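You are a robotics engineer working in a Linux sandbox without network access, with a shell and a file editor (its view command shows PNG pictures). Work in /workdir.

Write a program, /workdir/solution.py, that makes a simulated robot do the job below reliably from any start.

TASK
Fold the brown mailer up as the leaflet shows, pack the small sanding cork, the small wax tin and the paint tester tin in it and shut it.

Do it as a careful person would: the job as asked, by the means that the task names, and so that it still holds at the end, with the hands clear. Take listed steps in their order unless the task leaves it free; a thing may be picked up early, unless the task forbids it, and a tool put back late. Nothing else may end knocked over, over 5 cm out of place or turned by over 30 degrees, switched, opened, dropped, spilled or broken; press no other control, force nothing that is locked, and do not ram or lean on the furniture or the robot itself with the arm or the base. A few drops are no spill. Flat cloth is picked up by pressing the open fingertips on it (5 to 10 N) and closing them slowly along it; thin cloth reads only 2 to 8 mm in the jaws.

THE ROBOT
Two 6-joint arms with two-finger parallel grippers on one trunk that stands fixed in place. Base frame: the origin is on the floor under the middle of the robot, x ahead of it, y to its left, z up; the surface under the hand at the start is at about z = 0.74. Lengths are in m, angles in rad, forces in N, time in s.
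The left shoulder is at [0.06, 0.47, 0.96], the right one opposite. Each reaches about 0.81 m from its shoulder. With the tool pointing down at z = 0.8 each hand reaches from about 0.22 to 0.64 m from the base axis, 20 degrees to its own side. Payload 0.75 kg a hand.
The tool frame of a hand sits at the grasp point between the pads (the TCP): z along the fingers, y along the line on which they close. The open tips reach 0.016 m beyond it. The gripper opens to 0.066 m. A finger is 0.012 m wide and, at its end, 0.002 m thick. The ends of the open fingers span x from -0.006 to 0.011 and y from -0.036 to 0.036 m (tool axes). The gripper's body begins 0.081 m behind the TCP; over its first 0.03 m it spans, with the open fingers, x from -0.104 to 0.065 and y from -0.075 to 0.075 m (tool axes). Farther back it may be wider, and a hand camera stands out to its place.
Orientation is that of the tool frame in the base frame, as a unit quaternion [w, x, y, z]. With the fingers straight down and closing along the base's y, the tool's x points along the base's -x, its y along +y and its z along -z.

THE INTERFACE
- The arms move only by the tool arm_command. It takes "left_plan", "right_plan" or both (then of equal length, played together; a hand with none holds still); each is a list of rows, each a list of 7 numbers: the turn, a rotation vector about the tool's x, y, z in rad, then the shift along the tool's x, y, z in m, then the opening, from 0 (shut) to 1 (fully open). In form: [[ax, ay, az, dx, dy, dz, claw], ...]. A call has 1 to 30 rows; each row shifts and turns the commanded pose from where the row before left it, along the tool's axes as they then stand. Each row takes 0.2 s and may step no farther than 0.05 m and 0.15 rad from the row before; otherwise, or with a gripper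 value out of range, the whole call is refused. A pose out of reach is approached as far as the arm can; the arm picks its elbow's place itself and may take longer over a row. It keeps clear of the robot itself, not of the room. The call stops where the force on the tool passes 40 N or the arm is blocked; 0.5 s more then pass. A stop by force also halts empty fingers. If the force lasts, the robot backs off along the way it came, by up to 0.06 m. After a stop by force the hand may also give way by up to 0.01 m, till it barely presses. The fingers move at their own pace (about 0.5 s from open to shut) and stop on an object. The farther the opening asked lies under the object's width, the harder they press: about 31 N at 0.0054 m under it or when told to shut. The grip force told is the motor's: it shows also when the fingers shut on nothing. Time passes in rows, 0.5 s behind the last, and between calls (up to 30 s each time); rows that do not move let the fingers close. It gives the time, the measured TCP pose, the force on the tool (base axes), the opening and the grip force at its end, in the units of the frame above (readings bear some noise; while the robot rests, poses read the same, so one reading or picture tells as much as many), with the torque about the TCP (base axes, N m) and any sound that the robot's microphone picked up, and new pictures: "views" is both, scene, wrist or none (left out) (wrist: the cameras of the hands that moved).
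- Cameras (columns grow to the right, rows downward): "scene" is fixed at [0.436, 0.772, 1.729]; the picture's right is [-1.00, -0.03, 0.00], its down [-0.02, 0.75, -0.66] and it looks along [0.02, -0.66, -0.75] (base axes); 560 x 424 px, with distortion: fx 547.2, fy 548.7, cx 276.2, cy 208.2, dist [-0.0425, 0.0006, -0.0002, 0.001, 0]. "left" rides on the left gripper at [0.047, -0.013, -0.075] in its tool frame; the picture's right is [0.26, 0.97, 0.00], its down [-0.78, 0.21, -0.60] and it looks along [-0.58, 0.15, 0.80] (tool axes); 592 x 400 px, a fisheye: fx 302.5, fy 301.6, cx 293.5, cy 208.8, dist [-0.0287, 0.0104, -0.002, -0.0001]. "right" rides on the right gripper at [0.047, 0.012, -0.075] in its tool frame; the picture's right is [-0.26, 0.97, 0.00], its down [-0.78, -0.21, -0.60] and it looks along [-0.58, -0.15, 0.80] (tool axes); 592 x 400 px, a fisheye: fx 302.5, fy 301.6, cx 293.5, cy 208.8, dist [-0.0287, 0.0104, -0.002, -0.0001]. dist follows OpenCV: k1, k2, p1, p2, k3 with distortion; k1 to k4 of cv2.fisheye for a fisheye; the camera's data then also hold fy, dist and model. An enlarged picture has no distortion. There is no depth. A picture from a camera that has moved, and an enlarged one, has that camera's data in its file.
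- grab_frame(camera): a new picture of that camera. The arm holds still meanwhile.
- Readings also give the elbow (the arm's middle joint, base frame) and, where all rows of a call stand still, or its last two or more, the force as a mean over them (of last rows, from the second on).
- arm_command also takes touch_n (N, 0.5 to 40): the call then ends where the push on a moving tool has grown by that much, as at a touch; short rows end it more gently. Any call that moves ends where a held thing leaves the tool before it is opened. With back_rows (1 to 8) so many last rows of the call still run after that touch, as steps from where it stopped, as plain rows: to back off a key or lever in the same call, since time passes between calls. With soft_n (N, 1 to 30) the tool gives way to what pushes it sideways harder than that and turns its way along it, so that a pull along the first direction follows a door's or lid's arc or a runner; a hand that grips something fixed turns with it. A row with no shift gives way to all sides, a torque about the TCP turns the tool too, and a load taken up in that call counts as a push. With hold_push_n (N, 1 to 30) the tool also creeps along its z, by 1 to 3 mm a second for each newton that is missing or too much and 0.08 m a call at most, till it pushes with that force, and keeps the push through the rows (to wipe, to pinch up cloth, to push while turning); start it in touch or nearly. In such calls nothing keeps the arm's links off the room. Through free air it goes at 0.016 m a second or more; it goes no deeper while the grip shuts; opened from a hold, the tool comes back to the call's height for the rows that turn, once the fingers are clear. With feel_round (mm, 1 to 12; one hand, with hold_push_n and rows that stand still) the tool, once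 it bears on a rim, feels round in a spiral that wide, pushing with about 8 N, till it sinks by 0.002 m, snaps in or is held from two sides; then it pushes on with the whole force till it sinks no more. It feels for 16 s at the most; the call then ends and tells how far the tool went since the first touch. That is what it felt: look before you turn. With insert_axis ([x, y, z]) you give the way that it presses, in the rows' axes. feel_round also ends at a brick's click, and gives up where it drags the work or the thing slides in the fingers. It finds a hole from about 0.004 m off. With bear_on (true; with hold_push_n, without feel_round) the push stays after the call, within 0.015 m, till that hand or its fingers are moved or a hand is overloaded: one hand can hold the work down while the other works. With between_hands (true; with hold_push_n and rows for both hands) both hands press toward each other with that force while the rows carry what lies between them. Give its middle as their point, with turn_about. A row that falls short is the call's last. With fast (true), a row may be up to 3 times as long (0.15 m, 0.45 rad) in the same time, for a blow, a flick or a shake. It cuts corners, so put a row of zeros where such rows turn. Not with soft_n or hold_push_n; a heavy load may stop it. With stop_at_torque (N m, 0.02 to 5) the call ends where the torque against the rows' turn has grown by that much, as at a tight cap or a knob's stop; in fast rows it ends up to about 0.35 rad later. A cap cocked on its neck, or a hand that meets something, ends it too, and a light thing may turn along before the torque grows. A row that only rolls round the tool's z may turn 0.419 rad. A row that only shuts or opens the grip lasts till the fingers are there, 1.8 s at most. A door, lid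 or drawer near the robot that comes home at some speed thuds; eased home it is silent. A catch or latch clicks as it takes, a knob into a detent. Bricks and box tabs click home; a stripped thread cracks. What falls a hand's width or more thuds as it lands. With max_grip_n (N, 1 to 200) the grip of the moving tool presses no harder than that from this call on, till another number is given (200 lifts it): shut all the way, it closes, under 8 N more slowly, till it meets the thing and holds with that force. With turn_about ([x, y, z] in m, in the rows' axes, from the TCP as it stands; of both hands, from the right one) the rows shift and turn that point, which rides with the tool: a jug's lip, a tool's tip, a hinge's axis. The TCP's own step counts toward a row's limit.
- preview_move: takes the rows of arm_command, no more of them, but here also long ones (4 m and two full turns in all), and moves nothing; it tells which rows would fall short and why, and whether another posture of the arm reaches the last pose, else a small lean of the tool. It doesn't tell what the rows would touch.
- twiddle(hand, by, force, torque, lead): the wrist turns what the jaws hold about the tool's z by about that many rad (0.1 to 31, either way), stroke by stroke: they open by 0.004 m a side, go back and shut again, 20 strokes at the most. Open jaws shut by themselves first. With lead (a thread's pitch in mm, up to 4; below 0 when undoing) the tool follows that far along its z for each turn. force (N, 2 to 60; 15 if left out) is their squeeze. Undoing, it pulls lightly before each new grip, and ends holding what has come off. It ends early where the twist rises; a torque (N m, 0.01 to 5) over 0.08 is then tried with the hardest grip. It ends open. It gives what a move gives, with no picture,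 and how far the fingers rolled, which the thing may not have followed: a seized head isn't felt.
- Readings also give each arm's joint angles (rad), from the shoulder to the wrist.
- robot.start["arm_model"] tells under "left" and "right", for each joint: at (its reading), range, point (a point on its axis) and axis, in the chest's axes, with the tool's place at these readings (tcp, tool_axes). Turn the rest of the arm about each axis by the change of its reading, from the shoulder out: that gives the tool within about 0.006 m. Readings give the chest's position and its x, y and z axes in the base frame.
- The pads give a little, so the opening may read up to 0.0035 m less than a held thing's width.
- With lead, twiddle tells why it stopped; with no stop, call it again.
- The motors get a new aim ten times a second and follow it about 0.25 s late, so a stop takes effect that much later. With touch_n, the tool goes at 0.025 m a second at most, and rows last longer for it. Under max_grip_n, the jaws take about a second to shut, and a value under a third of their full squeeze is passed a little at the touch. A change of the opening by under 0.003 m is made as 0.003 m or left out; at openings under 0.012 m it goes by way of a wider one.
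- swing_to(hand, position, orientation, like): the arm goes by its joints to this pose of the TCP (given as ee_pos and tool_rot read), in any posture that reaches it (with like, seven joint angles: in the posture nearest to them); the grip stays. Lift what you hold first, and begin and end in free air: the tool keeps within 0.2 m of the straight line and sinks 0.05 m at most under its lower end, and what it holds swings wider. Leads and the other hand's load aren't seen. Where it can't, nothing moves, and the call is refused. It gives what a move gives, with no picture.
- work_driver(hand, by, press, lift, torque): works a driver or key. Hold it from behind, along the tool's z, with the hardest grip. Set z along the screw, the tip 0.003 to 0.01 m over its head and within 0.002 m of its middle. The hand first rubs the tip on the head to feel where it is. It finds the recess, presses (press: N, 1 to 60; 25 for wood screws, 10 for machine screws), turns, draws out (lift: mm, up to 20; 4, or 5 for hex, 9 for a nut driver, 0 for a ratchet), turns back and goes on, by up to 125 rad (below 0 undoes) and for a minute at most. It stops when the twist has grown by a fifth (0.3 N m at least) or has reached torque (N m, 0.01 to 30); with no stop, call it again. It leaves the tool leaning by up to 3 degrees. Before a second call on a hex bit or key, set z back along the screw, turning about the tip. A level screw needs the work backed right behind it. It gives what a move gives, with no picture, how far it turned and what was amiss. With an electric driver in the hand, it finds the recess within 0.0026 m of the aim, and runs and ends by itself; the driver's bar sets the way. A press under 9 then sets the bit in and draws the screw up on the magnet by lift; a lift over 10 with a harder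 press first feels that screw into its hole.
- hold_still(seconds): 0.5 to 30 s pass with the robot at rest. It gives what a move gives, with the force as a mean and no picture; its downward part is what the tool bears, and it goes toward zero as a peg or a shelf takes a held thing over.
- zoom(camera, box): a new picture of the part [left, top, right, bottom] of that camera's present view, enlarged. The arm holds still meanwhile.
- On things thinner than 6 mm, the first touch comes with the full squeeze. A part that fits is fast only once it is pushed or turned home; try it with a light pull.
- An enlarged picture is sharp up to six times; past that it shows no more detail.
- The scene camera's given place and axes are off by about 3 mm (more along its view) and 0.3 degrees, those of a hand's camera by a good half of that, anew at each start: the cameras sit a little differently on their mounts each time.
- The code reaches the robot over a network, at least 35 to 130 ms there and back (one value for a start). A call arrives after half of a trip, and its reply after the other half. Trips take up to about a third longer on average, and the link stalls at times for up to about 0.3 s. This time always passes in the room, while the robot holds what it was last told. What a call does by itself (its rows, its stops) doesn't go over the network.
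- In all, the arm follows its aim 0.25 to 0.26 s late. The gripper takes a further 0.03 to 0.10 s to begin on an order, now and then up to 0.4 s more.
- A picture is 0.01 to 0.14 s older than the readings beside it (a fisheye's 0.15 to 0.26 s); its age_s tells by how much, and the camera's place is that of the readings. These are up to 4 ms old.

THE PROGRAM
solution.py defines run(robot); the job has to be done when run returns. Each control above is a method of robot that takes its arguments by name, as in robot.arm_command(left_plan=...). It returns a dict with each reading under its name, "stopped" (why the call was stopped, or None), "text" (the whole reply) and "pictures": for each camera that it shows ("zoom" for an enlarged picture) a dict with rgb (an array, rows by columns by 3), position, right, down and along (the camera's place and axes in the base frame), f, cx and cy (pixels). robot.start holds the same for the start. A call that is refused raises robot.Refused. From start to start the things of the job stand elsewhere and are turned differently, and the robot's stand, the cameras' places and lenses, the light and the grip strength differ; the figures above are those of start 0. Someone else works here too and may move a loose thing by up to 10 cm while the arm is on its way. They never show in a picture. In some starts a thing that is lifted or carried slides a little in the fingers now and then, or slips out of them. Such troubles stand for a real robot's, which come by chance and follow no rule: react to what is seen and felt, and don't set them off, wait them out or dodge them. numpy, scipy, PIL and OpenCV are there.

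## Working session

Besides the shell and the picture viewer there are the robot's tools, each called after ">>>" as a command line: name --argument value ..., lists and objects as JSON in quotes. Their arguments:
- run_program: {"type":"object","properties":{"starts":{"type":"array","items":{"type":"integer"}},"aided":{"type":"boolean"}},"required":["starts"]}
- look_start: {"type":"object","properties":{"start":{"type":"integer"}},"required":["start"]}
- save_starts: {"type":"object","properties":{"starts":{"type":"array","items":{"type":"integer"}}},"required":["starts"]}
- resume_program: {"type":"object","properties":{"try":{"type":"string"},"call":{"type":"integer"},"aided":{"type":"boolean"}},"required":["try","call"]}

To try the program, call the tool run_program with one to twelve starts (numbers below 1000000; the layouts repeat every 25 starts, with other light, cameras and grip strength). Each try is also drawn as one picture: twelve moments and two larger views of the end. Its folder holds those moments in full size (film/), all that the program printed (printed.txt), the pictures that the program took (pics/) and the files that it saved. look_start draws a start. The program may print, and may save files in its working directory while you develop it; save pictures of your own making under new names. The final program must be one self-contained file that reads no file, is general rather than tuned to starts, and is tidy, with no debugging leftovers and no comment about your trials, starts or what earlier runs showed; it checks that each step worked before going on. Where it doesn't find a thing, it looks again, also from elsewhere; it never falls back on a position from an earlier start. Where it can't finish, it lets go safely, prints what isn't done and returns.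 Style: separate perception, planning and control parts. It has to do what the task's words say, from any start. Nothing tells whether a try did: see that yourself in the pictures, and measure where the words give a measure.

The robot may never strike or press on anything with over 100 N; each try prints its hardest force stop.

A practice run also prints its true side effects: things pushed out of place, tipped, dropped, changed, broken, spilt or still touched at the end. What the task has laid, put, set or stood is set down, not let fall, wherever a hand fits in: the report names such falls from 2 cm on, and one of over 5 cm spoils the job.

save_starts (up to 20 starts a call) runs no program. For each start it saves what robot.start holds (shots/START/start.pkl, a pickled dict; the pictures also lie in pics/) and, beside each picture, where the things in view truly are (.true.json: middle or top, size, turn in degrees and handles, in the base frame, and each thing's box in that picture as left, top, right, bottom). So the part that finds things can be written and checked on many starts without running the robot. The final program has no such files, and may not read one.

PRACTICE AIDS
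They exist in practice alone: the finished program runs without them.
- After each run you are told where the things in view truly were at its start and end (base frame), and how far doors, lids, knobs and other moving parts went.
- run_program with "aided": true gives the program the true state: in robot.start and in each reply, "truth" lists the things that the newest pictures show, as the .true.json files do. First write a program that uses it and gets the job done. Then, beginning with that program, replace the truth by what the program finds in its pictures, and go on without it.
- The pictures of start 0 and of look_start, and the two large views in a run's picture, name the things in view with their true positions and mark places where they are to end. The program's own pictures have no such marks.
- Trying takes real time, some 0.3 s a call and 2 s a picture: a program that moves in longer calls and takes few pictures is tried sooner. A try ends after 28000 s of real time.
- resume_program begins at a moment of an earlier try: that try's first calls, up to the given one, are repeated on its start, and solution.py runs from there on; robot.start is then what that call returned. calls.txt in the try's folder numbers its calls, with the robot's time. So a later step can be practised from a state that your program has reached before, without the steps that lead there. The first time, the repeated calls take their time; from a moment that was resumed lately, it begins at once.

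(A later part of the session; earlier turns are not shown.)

```bash
cd /workdir && ls -la . src exp tools && wc -l src/*.py exp/dev.py
```

```text
.:
total 128
drwxr-xr-x 11 agent agent  4096 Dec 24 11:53 .
drwxr-xr-x 22 root  root   4096 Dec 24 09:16 ..
drwxr-xr-x  2 agent agent  4096 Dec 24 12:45 exp
-rwxr-xr-x  1 agent agent   209 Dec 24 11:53 last.sh
-rwxr-xr-x  1 agent agent   247 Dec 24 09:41 mk.sh
drwxr-xr-x  3 agent agent  4096 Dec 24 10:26 old
drwxr-xr-x  2 agent agent  4096 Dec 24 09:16 pics
drwxr-xr-x 54 agent agent  4096 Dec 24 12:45 runs
drwxr-xr-x 27 agent agent  4096 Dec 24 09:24 shots
-rw-r--r--  1 agent agent 68770 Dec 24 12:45 solution.py
drwxr-xr-x  2 agent agent  4096 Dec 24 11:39 src
drwxr-xr-x  3 agent agent  4096 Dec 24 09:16 start0
drwxr-xr-x  2 agent agent  4096 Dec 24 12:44 tools
drwxr-xr-x  2 agent agent  4096 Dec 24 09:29 view

exp:
total 200
drwxr-xr-x  2 agent agent  4096 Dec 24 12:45 .
drwxr-xr-x 11 agent agent  4096 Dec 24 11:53 ..
-rw-r--r--  1 agent agent  1870 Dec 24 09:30 base0.py
-rw-r--r--  1 agent agent 54220 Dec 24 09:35 cal0.pkl
-rw-r--r--  1 agent agent  9063 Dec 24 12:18 dev.py
-rw-r--r--  1 agent agent  1029 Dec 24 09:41 e1.py
-rw-r--r--  1 agent agent  1210 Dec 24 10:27 e10.py
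-rw-r--r--  1 agent agent  1342 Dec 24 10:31 e11.py
-rw-r--r--  1 agent agent  1229 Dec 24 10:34 e12.py
-rw-r--r--  1 agent agent  1191 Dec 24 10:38 e13.py
-rw-r--r--  1 agent agent  1447 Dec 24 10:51 e14.py
-rw-r--r--  1 agent agent  1758 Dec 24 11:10 e15.py
-rw-r--r--  1 agent agent   709 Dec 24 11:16 e16.py
-rw-r--r--  1 agent agent  2856 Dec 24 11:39 e17.py
-rw-r--r--  1 agent agent  1647 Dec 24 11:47 e18.py
-rw-r--r--  1 agent agent  1938 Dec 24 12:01 e19.py
-rw-r--r--  1 agent agent   733 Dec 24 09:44 e2.py
-rw-r--r--  1 agent agent  2703 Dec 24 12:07 e20.py
-rw-r--r--  1 agent agent  2033 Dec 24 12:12 e21.py
-rw-r--r--  1 agent agent  2007 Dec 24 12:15 e22.py
-rw-r--r--  1 agent agent  2131 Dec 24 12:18 e23.py
-rw-r--r--  1 agent agent  2012 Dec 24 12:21 e24.py
-rw-r--r--  1 agent agent  2195 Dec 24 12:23 e25.py
-rw-r--r--  1 agent agent  2712 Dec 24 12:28 e26.py
-rw-r--r--  1 agent agent  2624 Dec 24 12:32 e27.py
-rw-r--r--  1 agent agent  2588 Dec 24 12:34 e28.py
-rw-r--r--  1 agent agent  2470 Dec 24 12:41 e29.py
-rw-r--r--  1 agent agent   820 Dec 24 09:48 e3.py
-rw-r--r--  1 agent agent  2248 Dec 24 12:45 e30.py
-rw-r--r--  1 agent agent   932 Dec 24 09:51 e4.py
-rw-r--r--  1 agent agent   658 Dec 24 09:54 e5.py
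-rw-r--r--  1 agent agent  1014 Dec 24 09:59 e6.py
-rw-r--r--  1 agent agent  1600 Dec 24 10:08 e7.py
-rw-r--r--  1 agent agent  2379 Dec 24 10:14 e8.py
-rw-r--r--  1 agent agent  1197 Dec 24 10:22 e9.py

src:
total 56
drwxr-xr-x  2 agent agent 4096 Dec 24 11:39 .
drwxr-xr-x 11 agent agent 4096 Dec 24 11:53 ..
-rw-r--r--  1 agent agent 5897 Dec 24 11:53 a_geom.py
-rw-r--r--  1 agent agent 3338 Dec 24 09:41 b_model.py
-rw-r--r--  1 agent agent 1904 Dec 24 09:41 c_percept.py
-rw-r--r--  1 agent agent 7269 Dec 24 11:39 d_plan.py
-rw-r--r--  1 agent agent 4104 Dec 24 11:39 d_room.py
-rw-r--r--  1 agent agent 9081 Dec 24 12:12 e_control.py
-rw-r--r--  1 agent agent 2416 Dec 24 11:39 f_job.py

tools:
total 140
drwxr-xr-x  2 agent agent 4096 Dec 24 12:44 .
drwxr-xr-x 11 agent agent 4096 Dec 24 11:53 ..
-rw-r--r--  1 agent agent  936 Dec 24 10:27 c1.py
-rw-r--r--  1 agent agent  532 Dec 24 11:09 c2.py
-rw-r--r--  1 agent agent 1118 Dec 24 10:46 c3.py
-rw-r--r--  1 agent agent 1179 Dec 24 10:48 c4.py
-rw-r--r--  1 agent agent 1533 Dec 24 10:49 c5.py
-rw-r--r--  1 agent agent  943 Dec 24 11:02 c6.py
-rw-r--r--  1 agent agent  856 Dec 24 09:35 cal0.py
-rw-r--r--  1 agent agent 1955 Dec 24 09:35 cal1.py
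-rw-r--r--  1 agent agent  862 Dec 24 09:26 cam.py
-rw-r--r--  1 agent agent 3901 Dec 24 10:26 clear.py
-rw-r--r--  1 agent agent  168 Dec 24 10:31 ed.py
-rw-r--r--  1 agent agent 3645 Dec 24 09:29 fit0.py
-rw-r--r--  1 agent agent  531 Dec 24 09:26 grid.py
-rw-r--r--  1 agent agent 1254 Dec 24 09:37 grip0.py
-rw-r--r--  1 agent agent 1428 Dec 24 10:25 jm.py
-rw-r--r--  1 agent agent  981 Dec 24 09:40 kp.py
-rw-r--r--  1 agent agent  368 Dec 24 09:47 kp2.py
-rw-r--r--  1 agent agent  903 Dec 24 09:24 mont.py
-rw-r--r--  1 agent agent 2133 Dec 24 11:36 opt.py
-rw-r--r--  1 agent agent  620 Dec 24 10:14 plat.py
-rw-r--r--  1 agent agent  855 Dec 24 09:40 plot.py
-rw-r--r--  1 agent agent  701 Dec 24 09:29 rect0.py
-rw-r--r--  1 agent agent 1146 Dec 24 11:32 s1.py
-rw-r--r--  1 agent agent 1850 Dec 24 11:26 s2.py
-rw-r--r--  1 agent agent  735 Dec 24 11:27 s3.py
-rw-r--r--  1 agent agent 1490 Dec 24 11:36 s4.py
-rw-r--r--  1 agent agent  760 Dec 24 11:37 s5.py
-rw-r--r--  1 agent agent  912 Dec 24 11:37 s6.py
-rw-r--r--  1 agent agent  529 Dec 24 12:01 s7.py
-rw-r--r--  1 agent agent  725 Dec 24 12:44 s8.py
-rw-r--r--  1 agent agent  424 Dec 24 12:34 t1.py
-rw-r--r--  1 agent agent  873 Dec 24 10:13 top.py
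-rw-r--r--  1 agent agent  709 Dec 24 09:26 truthgeo.py
  192 src/a_geom.py
   74 src/b_model.py
   42 src/c_percept.py
  159 src/d_plan.py
   91 src/d_room.py
  197 src/e_control.py
   57 src/f_job.py
  135 exp/dev.py
  947 total
```

```bash
cd /workdir && cat src/a_geom.py src/b_model.py src/c_percept.py
```

```text
import re
from typing import NamedTuple

import cv2
import numpy as np
from scipy.ndimage import map_coordinates
from scipy.optimize import least_squares
from scipy.spatial.distance import cdist
from scipy.spatial.transform import Rotation

# ======================================================================================
# Geometry and kinematics. Lengths are in mm, joint angles in rad, other angles in degrees.
# ======================================================================================

LEFT, RIGHT = 1, -1
SIDES = (LEFT, RIGHT)
NAME = {LEFT: "left", RIGHT: "right"}
TABLE_Z = 740.0
EX, EY, EZ = np.eye(3)

UPPER_ARM = np.array([59.55, 0.0, 300.0])
FOREARM, HAND_LENGTH = 300.0, 199.8
JOINT_LOW = np.array([-3.05, -1.81, 0.04, -3.05, 0.03, -3.05])  # the wrist keeps to one side of straight
JOINT_HIGH = np.array([3.05, 1.22, 3.10, 3.05, 2.19, 3.05])
TIP = np.array([3.0, 0.0, 16.0])  # middle of the shut fingertips in the tool frame
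FULL_OPENING = 66.0


def unit(v):
    v = np.asarray(v, float)
    return v / (np.linalg.norm(v, axis=-1, keepdims=True) + 1e-12)


def sind(a):
    return np.sin(np.radians(a))


def cosd(a):
    return np.cos(np.radians(a))


def wrap(a):
    return (a + 180.0) % 360.0 - 180.0


def heading(v):
    return np.degrees(np.arctan2(v[1], v[0]))


def turn(axis, degrees):
    return cv2.Rodrigues(np.radians(degrees) * unit(axis))[0]


def rotvec(R):
    return Rotation.from_matrix(R).as_rotvec()


def pose(R=None, p=(0, 0, 0)):
    T = np.eye(4)
    if R is not None:
        T[:3, :3] = R
    T[:3, 3] = p
    return T


def inverse(T):
    return pose(T[:3, :3].T, -T[:3, :3].T @ T[:3, 3])


def apply(T, points):
    return np.asarray(points, float) @ T[:3, :3].T + T[:3, 3]


def turn_about(point, axis, degrees):
    R = turn(axis, degrees)
    return pose(R, point - R @ point)


def shifted(T, by):
    return pose(p=by) @ T


def nudge(x):
    """The pose for a small shift (mm) and turn (rad), given as six numbers."""
    return pose(cv2.Rodrigues(np.array(x[3:6], float))[0], x[:3])


def on_table(x, y, yaw):
    return pose(turn(EZ, yaw), (x, y, TABLE_Z))


def blend(A, B, s):
    """The pose a share s of the way from A to B; the fingertips go straight."""
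    R = A[:3, :3] @ cv2.Rodrigues(s * rotvec(A[:3, :3].T @ B[:3, :3]))[0]
    return pose(R, (1 - s) * apply(A, TIP) + s * apply(B, TIP) - R @ TIP)


def _rz(a):
    c, s = np.cos(a), np.sin(a)
    return np.array([[c, -s, 0], [s, c, 0], [0, 0, 1.0]])


def _ry(a):
    c, s = np.cos(a), np.sin(a)
    return np.array([[c, 0, s], [0, 1.0, 0], [-s, 0, c]])


def shoulder(side):
    return np.array([60.0, 470.0 * side, 960.0])


def _links(side, q):
    """Joint axes, a point on each, and the tool pose. Both arms use the right arm's joint signs here."""
    upper = _rz(q[0]) @ _ry(q[1])
    fore = upper @ _ry(q[2]) @ _rz(q[3])
    R = fore @ _ry(q[4]) @ _rz(q[5])
    elbow = shoulder(side) + upper @ UPPER_ARM
    wrist = elbow + FOREARM * fore[:, 2]
    axes = np.array([EZ, upper[:, 1], upper[:, 1], fore[:, 2], fore[:, 1], R[:, 2]])
    points = np.array([shoulder(side), shoulder(side), elbow, wrist, wrist, wrist])
    return axes, points, pose(R, wrist + HAND_LENGTH * R[:, 2])


def forward(side, q):
    return _links(side, q)[2]


def jacobian(side, q, point=TIP):
    """Shift of a point of the tool (first three rows) and turn of the tool, for each joint."""
    axes, points, T = _links(side, q)
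    return np.hstack([np.cross(axes, apply(T, point) - points), axes]).T


def solve_arm(side, T, margin=0.0):
    """Joint angles for a tool pose; None if it is out of reach or within `margin` of a limit."""
    w = T[:3, 3] - HAND_LENGTH * T[:3, 2] - shoulder(side)
    upper, kink = np.linalg.norm(UPPER_ARM), np.arctan2(UPPER_ARM[0], UPPER_ARM[2])
    reach = np.linalg.norm(w)
    if not 120 < reach < upper + FOREARM - 1 - 100 * margin:
        return None
    bend = np.arccos((reach**2 - upper**2 - FOREARM**2) / (2 * upper * FOREARM))
    lean = np.arctan2(np.hypot(w[0], w[1]), w[2]) - np.arctan2(FOREARM * np.sin(bend), upper + FOREARM * np.cos(bend))
    waist = np.arctan2(w[1], w[0])
    M = (_rz(waist) @ _ry(lean + bend)).T @ T[:3, :3]
    q = np.array([waist, lean - kink, bend + kink, np.arctan2(M[1, 2], M[0, 2]),
                  np.arccos(np.clip(M[2, 2], -1, 1)), np.arctan2(M[2, 1], -M[2, 0])])
    return q if np.all(q > JOINT_LOW + margin) and np.all(q < JOINT_HIGH - margin) else None


class Step(NamedTuple):
    """A waypoint of a hand: its pose, its opening, and the force (N) that its fingertips exert."""

    pose: np.ndarray
    opening: float
    push: np.ndarray = np.zeros(3)

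    def placed(self, frame):
        return Step(frame @ self.pose, self.opening, frame[:3, :3] @ self.push)

    def mirrored(self, side):
        """A step planned for the left hand, as the hand on `side` makes it."""
        S = np.diag([1.0, side, 1.0, 1.0])
        return Step(S @ self.pose @ S, self.opening, S[:3, :3] @ self.push)

    def moved(self, by):
        return Step(shifted(self.pose, by), self.opening)

    def pushing(self, push):
        return Step(self.pose, self.opening, np.asarray(push, float))

    def opened(self, opening):
        return Step(self.pose, opening, self.push)

    @property
    def lowest(self):
        """The lowest corner of the fingertips."""
        ys = self.opening / 2 + np.array([0.0, 2.0])
        corners = apply(self.pose, [(x, y, TIP[2]) for x in (-2.5, 8.5) for y in (*ys, *-ys)])
        return corners[corners[:, 2].argmin()]

    def resting_at(self, level):
        return self.moved((level - self.lowest[2]) * EZ)

    def toward(self, other, s):
        return Step(blend(self.pose, other.pose, s), (1 - s) * self.opening + s * other.opening,
                    (1 - s) * self.push + s * other.push)


class Trouble(Exception):
    """A step could not be done."""


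# ======================================================================================
# The mailer. Its frame lies on the table under the middle of the floor panel:
# x (u) runs toward the lid, y (v) to the left, z up. Panels are given as they lie flat.
# ======================================================================================

CARD = 2.7
HALF_DEPTH, HALF_WIDTH, WALL = 54.0, 88.3, 58.0
EAR_V, WALL_TOP_V, INNER_V, INNER_END_V = 85.0, 146.4, 153.2, 207.7
LID_U, TUCK_U, TUCK_END_U, WING_V = 112.0, 216.0, 266.7, 77.0
EAR_END_V, WING_END_V = 133.7, 125.3


class Panel:
    """A stiff panel on a crease. `creased` lists the polygon's sides that are creases, not cuts."""

    def __init__(self, parent, hinge, outward, polygon, creased):
        self.parent = parent
        self.hinge = np.array([*hinge, CARD / 2])
        self.outward = np.array([*outward, 0.0])
        self.axis = np.cross(self.outward, EZ)
        self.polygon = np.array(polygon, float)
        self.creased = [i % len(polygon) for i in creased]


def _both_halves(half):
    return half + [(u, -v) for u, v in half[::-1]]


def _build_panels():
    panels = {
        "floor": Panel(None, (0, 0), (1, 0), _both_halves([(-54, 88.3), (54, 88.3)]), [0, 1, 2, 3]),
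        "front": Panel("floor", (-HALF_DEPTH, 0), (-1, 0),
                       _both_halves([(-54, 85), (-112, 85), (-112, 10.5), (-104.5, 7.4), (-101.5, 0.1)]), [0, -2, -1]),
        "back": Panel("floor", (HALF_DEPTH, 0), (1, 0), _both_halves([(54, 85), (112, 85)]), [0, 1, 2, 3]),
        "lid": Panel("back", (LID_U, 0), (1, 0), _both_halves([(112, 77), (216, 77)]), [0, 1, 2, 3]),
        "tuck": Panel("lid", (TUCK_U, 0), (1, 0), _both_halves(
            [(216, 72.3), (246.7, 72.3), (254.4, 70.8), (260.8, 66.4), (265.2, 60), (266.7, 52.3)]), [-1]),
    }
    ear = [(57, 85), (57, 129.7), (61, 133.7), (93.7, 133.7), (108.2, 109.3), (109.2, 85)]
    wing = [(114, 77), (116, 87.3), (122.3, 97.3), (130.7, 107), (143, 116.7), (158, 125.3), (191.7, 125.3), (208.5, 77)]
    for s in SIDES:
        for name, parent, polygon, creased in (
            ("front ear", "front", [(-u, v) for u, v in ear], [-1]),
            ("back ear", "back", ear, [-1]),
            ("outer", "floor", [(-55, 88.3), (-55, 146.4), (55, 146.4), (55, 88.3)], [1, 3]),
            ("top", ("outer", s), [(-51, 146.4), (-51, 153.2), (51, 153.2), (51, 146.4)], [1, 3]),
            ("inner", ("top", s), [(-50.7, 153.2), (-48, 207.7), (48, 207.7), (50.7, 153.2)], [3]),
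            ("wing", "lid", wing, [-1]),
        ):
            panels[name, s] = Panel(parent, (0, s * polygon[0][1]), (0, s), [(u, s * v) for u, v in polygon], creased)
    return panels


PANELS = _build_panels()


class Mailer:
    """Where the mailer lies and how far each crease is folded."""

    def __init__(self, frame, folds=None):
        self.frame = frame
        self.folds = {name: 0.0 for name in PANELS} | (folds or {})

    def folded(self, folds):
        return Mailer(self.frame, self.folds | folds)

    def placement(self, name):
        """Takes a point of a panel from the flat blank to the mailer's frame."""
        panel = PANELS[name]
        if panel.parent is None:
            return np.eye(4)
        return self.placement(panel.parent) @ turn_about(panel.hinge, panel.axis, self.folds[name])


# ======================================================================================
# Perception
# ======================================================================================


class View:
    """A picture with its camera. `frame` has the columns right, down, along and position."""

    def __init__(self, picture, frame=None):
        self.rgb = np.asarray(picture["rgb"])
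        self.focal = np.array([picture["f"], picture.get("fy", picture["f"])])
        self.centre = np.array([picture["cx"], picture["cy"]])
        self.model, self.dist = picture.get("model"), picture.get("dist")
        self.frame = frame if frame is not None else self.reported_frame(picture)

    @staticmethod
    def reported_frame(picture):
        R = Rotation.from_matrix(np.stack([picture[k] for k in ("right", "down", "along")], 1)).as_matrix()
        return pose(R, 1000 * np.asarray(picture["position"]))

    def project(self, points, frame=None):
        x, y, z = np.moveaxis(apply(inverse(self.frame if frame is None else frame), points), -1, 0)
        if self.model == "fisheye":
            r = np.hypot(x, y) + 1e-9
            angle = np.minimum(np.arctan2(r, z), 1.6)
            scale = angle * np.polyval([*self.dist[::-1], 1], angle**2) / r
            x, y = x * scale, y * scale
        else:
            x, y = x / np.maximum(z, 1), y / np.maximum(z, 1)
            if self.dist is not None:
                k1, k2, p1, p2, k3 = self.dist
                r2 = np.minimum(x * x + y * y, 2)
                gain = 1 + k1 * r2 + k2 * r2**2 + k3 * r2**3
                x, y = (x * gain + 2 * p1 * x * y + p2 * (r2 + 2 * x * x),
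                        y * gain + p1 * (r2 + 2 * y * y) + 2 * p2 * x * y)
        return np.stack([x, y], -1) * self.focal + self.centre


def sample(image, pixels):
    return map_coordinates(image, [pixels[..., 1], pixels[..., 0]], order=1, cval=0.0)
```

```bash
cd /workdir && cat src/d_plan.py src/d_room.py
```

```text
# ======================================================================================
# Planning. Strokes are lists of steps for the left hand in the mailer's frame; the right hand
# mirrors them. `end` is BACK or FRONT.
# ======================================================================================

BACK, FRONT = 1, -1
WALL_AT = {BACK: "back", FRONT: "front"}
EAR_AT = {BACK: "back ear", FRONT: "front ear"}
WIDE = 62.0
SKIN = CARD / 2 + 1.0  # from the middle of the card to the middle of a fingertip that touches it


def hand(point, tilt, roll, opening=0.0, jaw=0, toward=-90.0):
    """The step that puts a fingertip (`jaw` +1 or -1), or the middle between both, at `point`.

    The fingers lean by `tilt` to point `toward` that heading. At `roll` 0 the jaw +1 lies toward the lid and
    the hand's camera outward; at 90 that jaw lies outward and the camera toward the front.
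    """
    upright = np.array([[0, 1.0, 0], [1, 0, 0], [0, 0, -1]])
    R = turn([sind(toward), -cosd(toward), 0], tilt) @ turn(EZ, roll + toward + 90) @ upright
    return Step(pose(R, point - R @ (TIP + jaw * (opening / 2 + 1) * EY)), opening)


def behind_wall(end, angle, height, v):
    """The place of a fingertip on the outside of the front or back wall, `height` from its crease."""
    return np.array([end * (HALF_DEPTH + height * cosd(angle) + SKIN * sind(angle)), v,
                     CARD / 2 + height * sind(angle) - SKIN * cosd(angle)])


def at_edge(point, tilt=5.0):
    return hand(point, tilt, 90, WIDE, 1)


def nip_arc(start, radius, top, force):
    """A fingertip that presses against a flap's cut edge carries it up by friction."""
    return [at_edge(start + radius * np.array([0, cosd(a) - 1, sind(a)]), 5 - a / 4)
            .pushing([0, -force * cosd(a), -force * sind(a)]) for a in np.linspace(0, top, 5)[1:]]


def pinch(folds, name, point, toward, face=1, opening=0.0, jaw=0):
    """Jaws round a panel, the fingertips at its `point` and pointing `toward` a heading, both as it lay flat.

    With `face` 1 the jaw +1 is on the panel's outside. With a `jaw` given, that one touches the panel.
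    """
    z, y = np.array([cosd(toward), sind(toward), 0]), -face * EZ
    R = np.stack([np.cross(y, z), y, z], 1)
    touching = TIP + jaw * max(opening - CARD, 0) / 2 * EY
    return Step(Mailer(None, folds).placement(name) @ pose(R, [*point, CARD / 2] - R @ touching), opening)


def ear_held_low(end, wall, ear=50.0, opening=0.0):
    name = EAR_AT[end], LEFT
    return pinch({WALL_AT[end]: wall, name: ear}, name, (end * 92, 94), -118 if end == BACK else -70, 1, opening, 1)


def under_ear(end):
    """The outer jaw slides under a raised ear as a wedge, and the jaws shut on it."""
    slide = [hand([end * u, v, z], 58, 90, WIDE, 1) for u, v, z in ((82, 146, 12), (82, 141, 3), (84, 124, 3), (90, 102, 5))]
    return slide + [ear_held_low(end, 0, 45, WIDE)] + [ear_held_low(end, 0, 50, w) for w in (50, 40, 30, 20, 10, 0, 0)]


def wall_raised(end, angles):
    return [ear_held_low(end, a, np.interp(a, [0, 60], [50, 40 if end == BACK else 48])) for a in angles]


def ear_held(end, wall, ear=None, opening=0.0):
    """A grip on an ear by which its wall can be bent right over: the ear is turned so that the hand stays aloft."""
    name = EAR_AT[end], LEFT
    if ear is None:
        ear = np.interp(wall, [60, 80, 105, 135], [25, 12, -15, -20])
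    return pinch({WALL_AT[end]: wall, name: ear}, name, (end * 90, 106), -90 - end * 38, -end, opening)


def wall_pressed(end, wall):
    """Shut fingertips on the outside of the front or back wall, with the hand clear of the lid."""
    v, tilts, roll, toward = (60, (73, 35), 34, -150) if end == BACK else (45, (54, 25), -90, 0)
    return hand(behind_wall(end, wall, 42, v), np.interp(wall, [70, 160], tilts), roll, toward=toward)


def floor_hold(end):
    return hand([-16, 56, CARD], 53, 0, 36).resting_at(CARD)


def side_hold(end):
    return hand([0, 142, CARD], 45, 0, 60).resting_at(CARD)


def backed_off(step, distance=70.0):
    return step.moved(-distance * step.pose[:3, 2])


def standby():
    return hand([-30, 250, 150], 25, 40, WIDE)


def crimp(folds, name, along, toward, radius=22.0):
    """One jaw sweeps a flap round from behind; then both press it flat on the panel that bears it."""
    panel = PANELS[name]
    foot = panel.hinge + along * np.abs(panel.axis)
    face = -1 if name[0] == "front ear" else 1

    def sweep(angle, opening):
        step = pinch({}, "floor", (foot + (radius * cosd(angle) + SKIN * sind(angle)) * panel.outward)[:2], toward, face, opening)
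        step = step.moved((radius * sind(angle) - SKIN * cosd(angle) - opening / 2 - 1) * EZ)
        return step.placed(Mailer(None, folds).placement(panel.parent))

    angles = np.linspace(min(folds[name] - 30, 60), 120, 6)
    return ([sweep(a, max(radius * sind(min(a, 90)) + 12, 14)) for a in angles]
            + [sweep(140, 22), sweep(157, 14), sweep(172, 7).opened(0)])


def at_thing(place, tilt, opening):
    """Jaws round a thing whose frame is `place`; they close along its y."""
    R = turn(EY, -tilt) @ turn(EX, 180)
    return Step(place @ pose(R, -R @ TIP), opening).resting_at(place[2, 3] + 4)


def ear_turned(folds, end, angle, opening=0.0):
    name = EAR_AT[end], LEFT
    toward, face = (-140, 1) if end == BACK else (-16, -1)
    return pinch(folds | {name: angle}, name, (end * 88, 108), toward, face, opening)


def front_hold(wall=90.0, opening=0.0):
    return pinch({"front": wall}, "front", (-88, 35), -32, -1, opening)


def on_inner(outer, top, inner, radius=20.0):
    """Where (v, z) a fingertip touches the outside of the inner wall."""
    mailer = Mailer(None, {("outer", LEFT): outer, ("top", LEFT): top, ("inner", LEFT): inner})
    return apply(mailer.placement(("inner", LEFT)), [0, INNER_V + radius, -1])[1:]


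def side_raised():
    """The outer jaw slides under the inner wall, raises the side and lays the inner wall level."""

    def outer_jaw(place, lean):
        point = np.array([-15.0, *place])
        return hand(point, 58 - lean / 3, 90, WIDE, 1).placed(turn_about(point, EY, -lean))

    slide = [outer_jaw(place, 0) for place in ((222, 12), (217, 3), (195, 3), (172, 4))]
    return slide + [outer_jaw(on_inner(*folds), folds[0] / 9) for folds in (
        (10, 12, 12), (30, 10, 10), (50, 10, 10), (70, 12, 12), (90, 16, 14), (91, 32, 18), (91, 48, 22), (91, 62, 26))]


def astride(place, tilt, opening, inner=True):
    """The jaws on either side of a side wall, with the inner or the outer fingertip at `place` (v, z)."""
    point = np.array([-18.0, *place])
    return hand(point, tilt, -90, opening, 1 if inner else -1).placed(turn_about(point, EY, -7))


def side_rolled():
    """The inner jaw tips the inner wall into the box, the outer one gathers the side, and both press it together."""
    return ([astride(on_inner(*folds), 12, WIDE) for folds in ((40, 15, 5), (65, 25, 10), (88, 40, 20), (88, 62, 28), (86, 72, 40))]
            + [astride(on_inner(88, 72, 40), 12, w) for w in (50, 40)]
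            + [astride((HALF_WIDTH + SKIN + 1, z), tilt, w, False) for z, tilt, w in ((48, 10, 29), (42, 6, 26), (34, 2, 22), (24, 0, 18), (14, 0, 16))]
            + [astride((HALF_WIDTH - 2.4, 14), 0, 0, False)])


# ---- finding a way through free air


def _hand_spheres():
    """Spheres (x, y, z, radius) that cover the hand, and for each the jaw that it rides on."""
    finger = [(3, 1.5, 13, 4.5), (2, 3.5, 4, 7), (1, 7, -8, 10), (-1, 11, -22, 14),
              (-9, 14, -40, 13), (9, 14, -40, 13), (-14, 16, -62, 15), (14, 16, -62, 15)]
    spheres = [(x, jaw * y, z, r, jaw) for jaw in (1, -1) for x, y, z, r in finger]
    spheres += [(0, y, -88, 22, 0) for y in range(-60, 61, 24)] + [(0, 0, z, 36, 0) for z in (-120, -155, -195)]
    spheres += [(52, y, -81, 17, 0) for y in (-12, 12)] + [(-90, 0, -118, 35, 0), (-45, 0, -112, 18, 0)]
    return np.array(spheres, float)


HAND_SPHERES = _hand_spheres()
FOREARM_SPHERES = np.array([60.0, 120.0, 180.0, 240.0])
ARM_RADII = np.r_[HAND_SPHERES[:, 3], np.full(len(FOREARM_SPHERES), 40.0)]


def arm_spheres(side, q, opening):
    axes, points, T = _links(side, q)
    centres = HAND_SPHERES[:, :3] + np.outer(HAND_SPHERES[:, 4], opening / 2 * EY)
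    return np.vstack([apply(T, centres), points[3] - np.outer(FOREARM_SPHERES, axes[3])])


def block(frame, low, high):
    """An obstacle: the pose of its middle and its half sizes."""
    low, high = np.array(low, float), np.array(high, float)
    return frame @ pose(p=(low + high) / 2), (high - low) / 2


def mailer_blocks(mailer):
    return [block(mailer.frame @ mailer.placement(name), [*panel.polygon.min(0), 0], [*panel.polygon.max(0), CARD])
            for name, panel in PANELS.items()]


FIXED_BLOCKS = [block(np.eye(4), (-500, -1500, 0), (1500, 1500, TABLE_Z)), block(np.eye(4), (-200, -700, 770), (195, 700, 848))]


class Room:
    """What one arm has to keep clear of."""

    def __init__(self, side, opening, blocks, other_arm):
        self.side, self.opening, self.other_arm = side, opening, other_arm
        self.into = np.array([inverse(frame) for frame, _ in FIXED_BLOCKS + blocks])
        self.half = np.array([half for _, half in FIXED_BLOCKS + blocks])

    def gaps(self, way):
        centres = np.array([arm_spheres(self.side, q, self.opening) for q in way])
        local = (centres.reshape(-1, 3) @ self.into[:, :3, :3].reshape(-1, 3).T).reshape(*centres.shape[:2], -1, 3)
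        beyond = np.maximum(np.abs(local + self.into[:, :3, 3]) - self.half, 0)
        to_blocks = np.sqrt((beyond**2).sum(3).min(2))
        to_arm = (cdist(centres.reshape(-1, 3), self.other_arm) - ARM_RADII).min(1).reshape(to_blocks.shape)
        return (np.minimum(to_blocks, to_arm) - ARM_RADII).min(1)

    def way(self, start, goal, wanted=20.0):
        """Joint angles, row by row, from `start` to `goal`: a short way that keeps its distance."""
        end_gaps = self.gaps([start, goal])

        def judge(vias):
            way = joint_rows([start, *vias, goal])
            rows = np.arange(len(way))
            due = np.minimum(wanted, np.minimum(end_gaps[0] + 3 * rows, end_gaps[1] + 3 * rows[::-1]))
            gaps = self.gaps(way)
            lack = np.maximum(due - gaps, 0)
            return len(way) + (lack**2).sum() / 10, lack.max(), gaps.min(), vias

        best = judge([])
        rng = np.random.default_rng(0)
        for attempt in range(400):
            if best[1] < 4 and (attempt == 0 or attempt > 80):
                break
            if attempt % 2 and len(best[3]):
                vias = best[3] + rng.normal(0, 0.06, (2, 6))
            else:
                vias = np.linspace(start, goal, 6)[[1, 4]] + rng.normal(0, 0.2, (2, 6)) - [0, 0.15, 0, 0, 0, 0]
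            best = min(best, judge(np.clip(vias, TRAVEL_LOW, TRAVEL_HIGH)), key=lambda verdict: verdict[0])
        if best[2] < min(0.0, end_gaps.min() - 3):
            raise Trouble(f"there is no free way for the {NAME[self.side]} hand")
        return joint_rows([start, *best[3], goal])


TRAVEL_LOW, TRAVEL_HIGH = JOINT_LOW + [0.1, 0.1, 0.4, 0.1, 0.3, 0.1], JOINT_HIGH - 0.1


def joint_rows(corners):
    rows = [corners[0]]
    for a, b in zip(corners, corners[1:]):
        rows += list(np.linspace(a, b, 2 + int((np.abs(b - a) * [18, 18, 14, 8, 9, 7]).max()))[1:])
    return np.array(rows)
```

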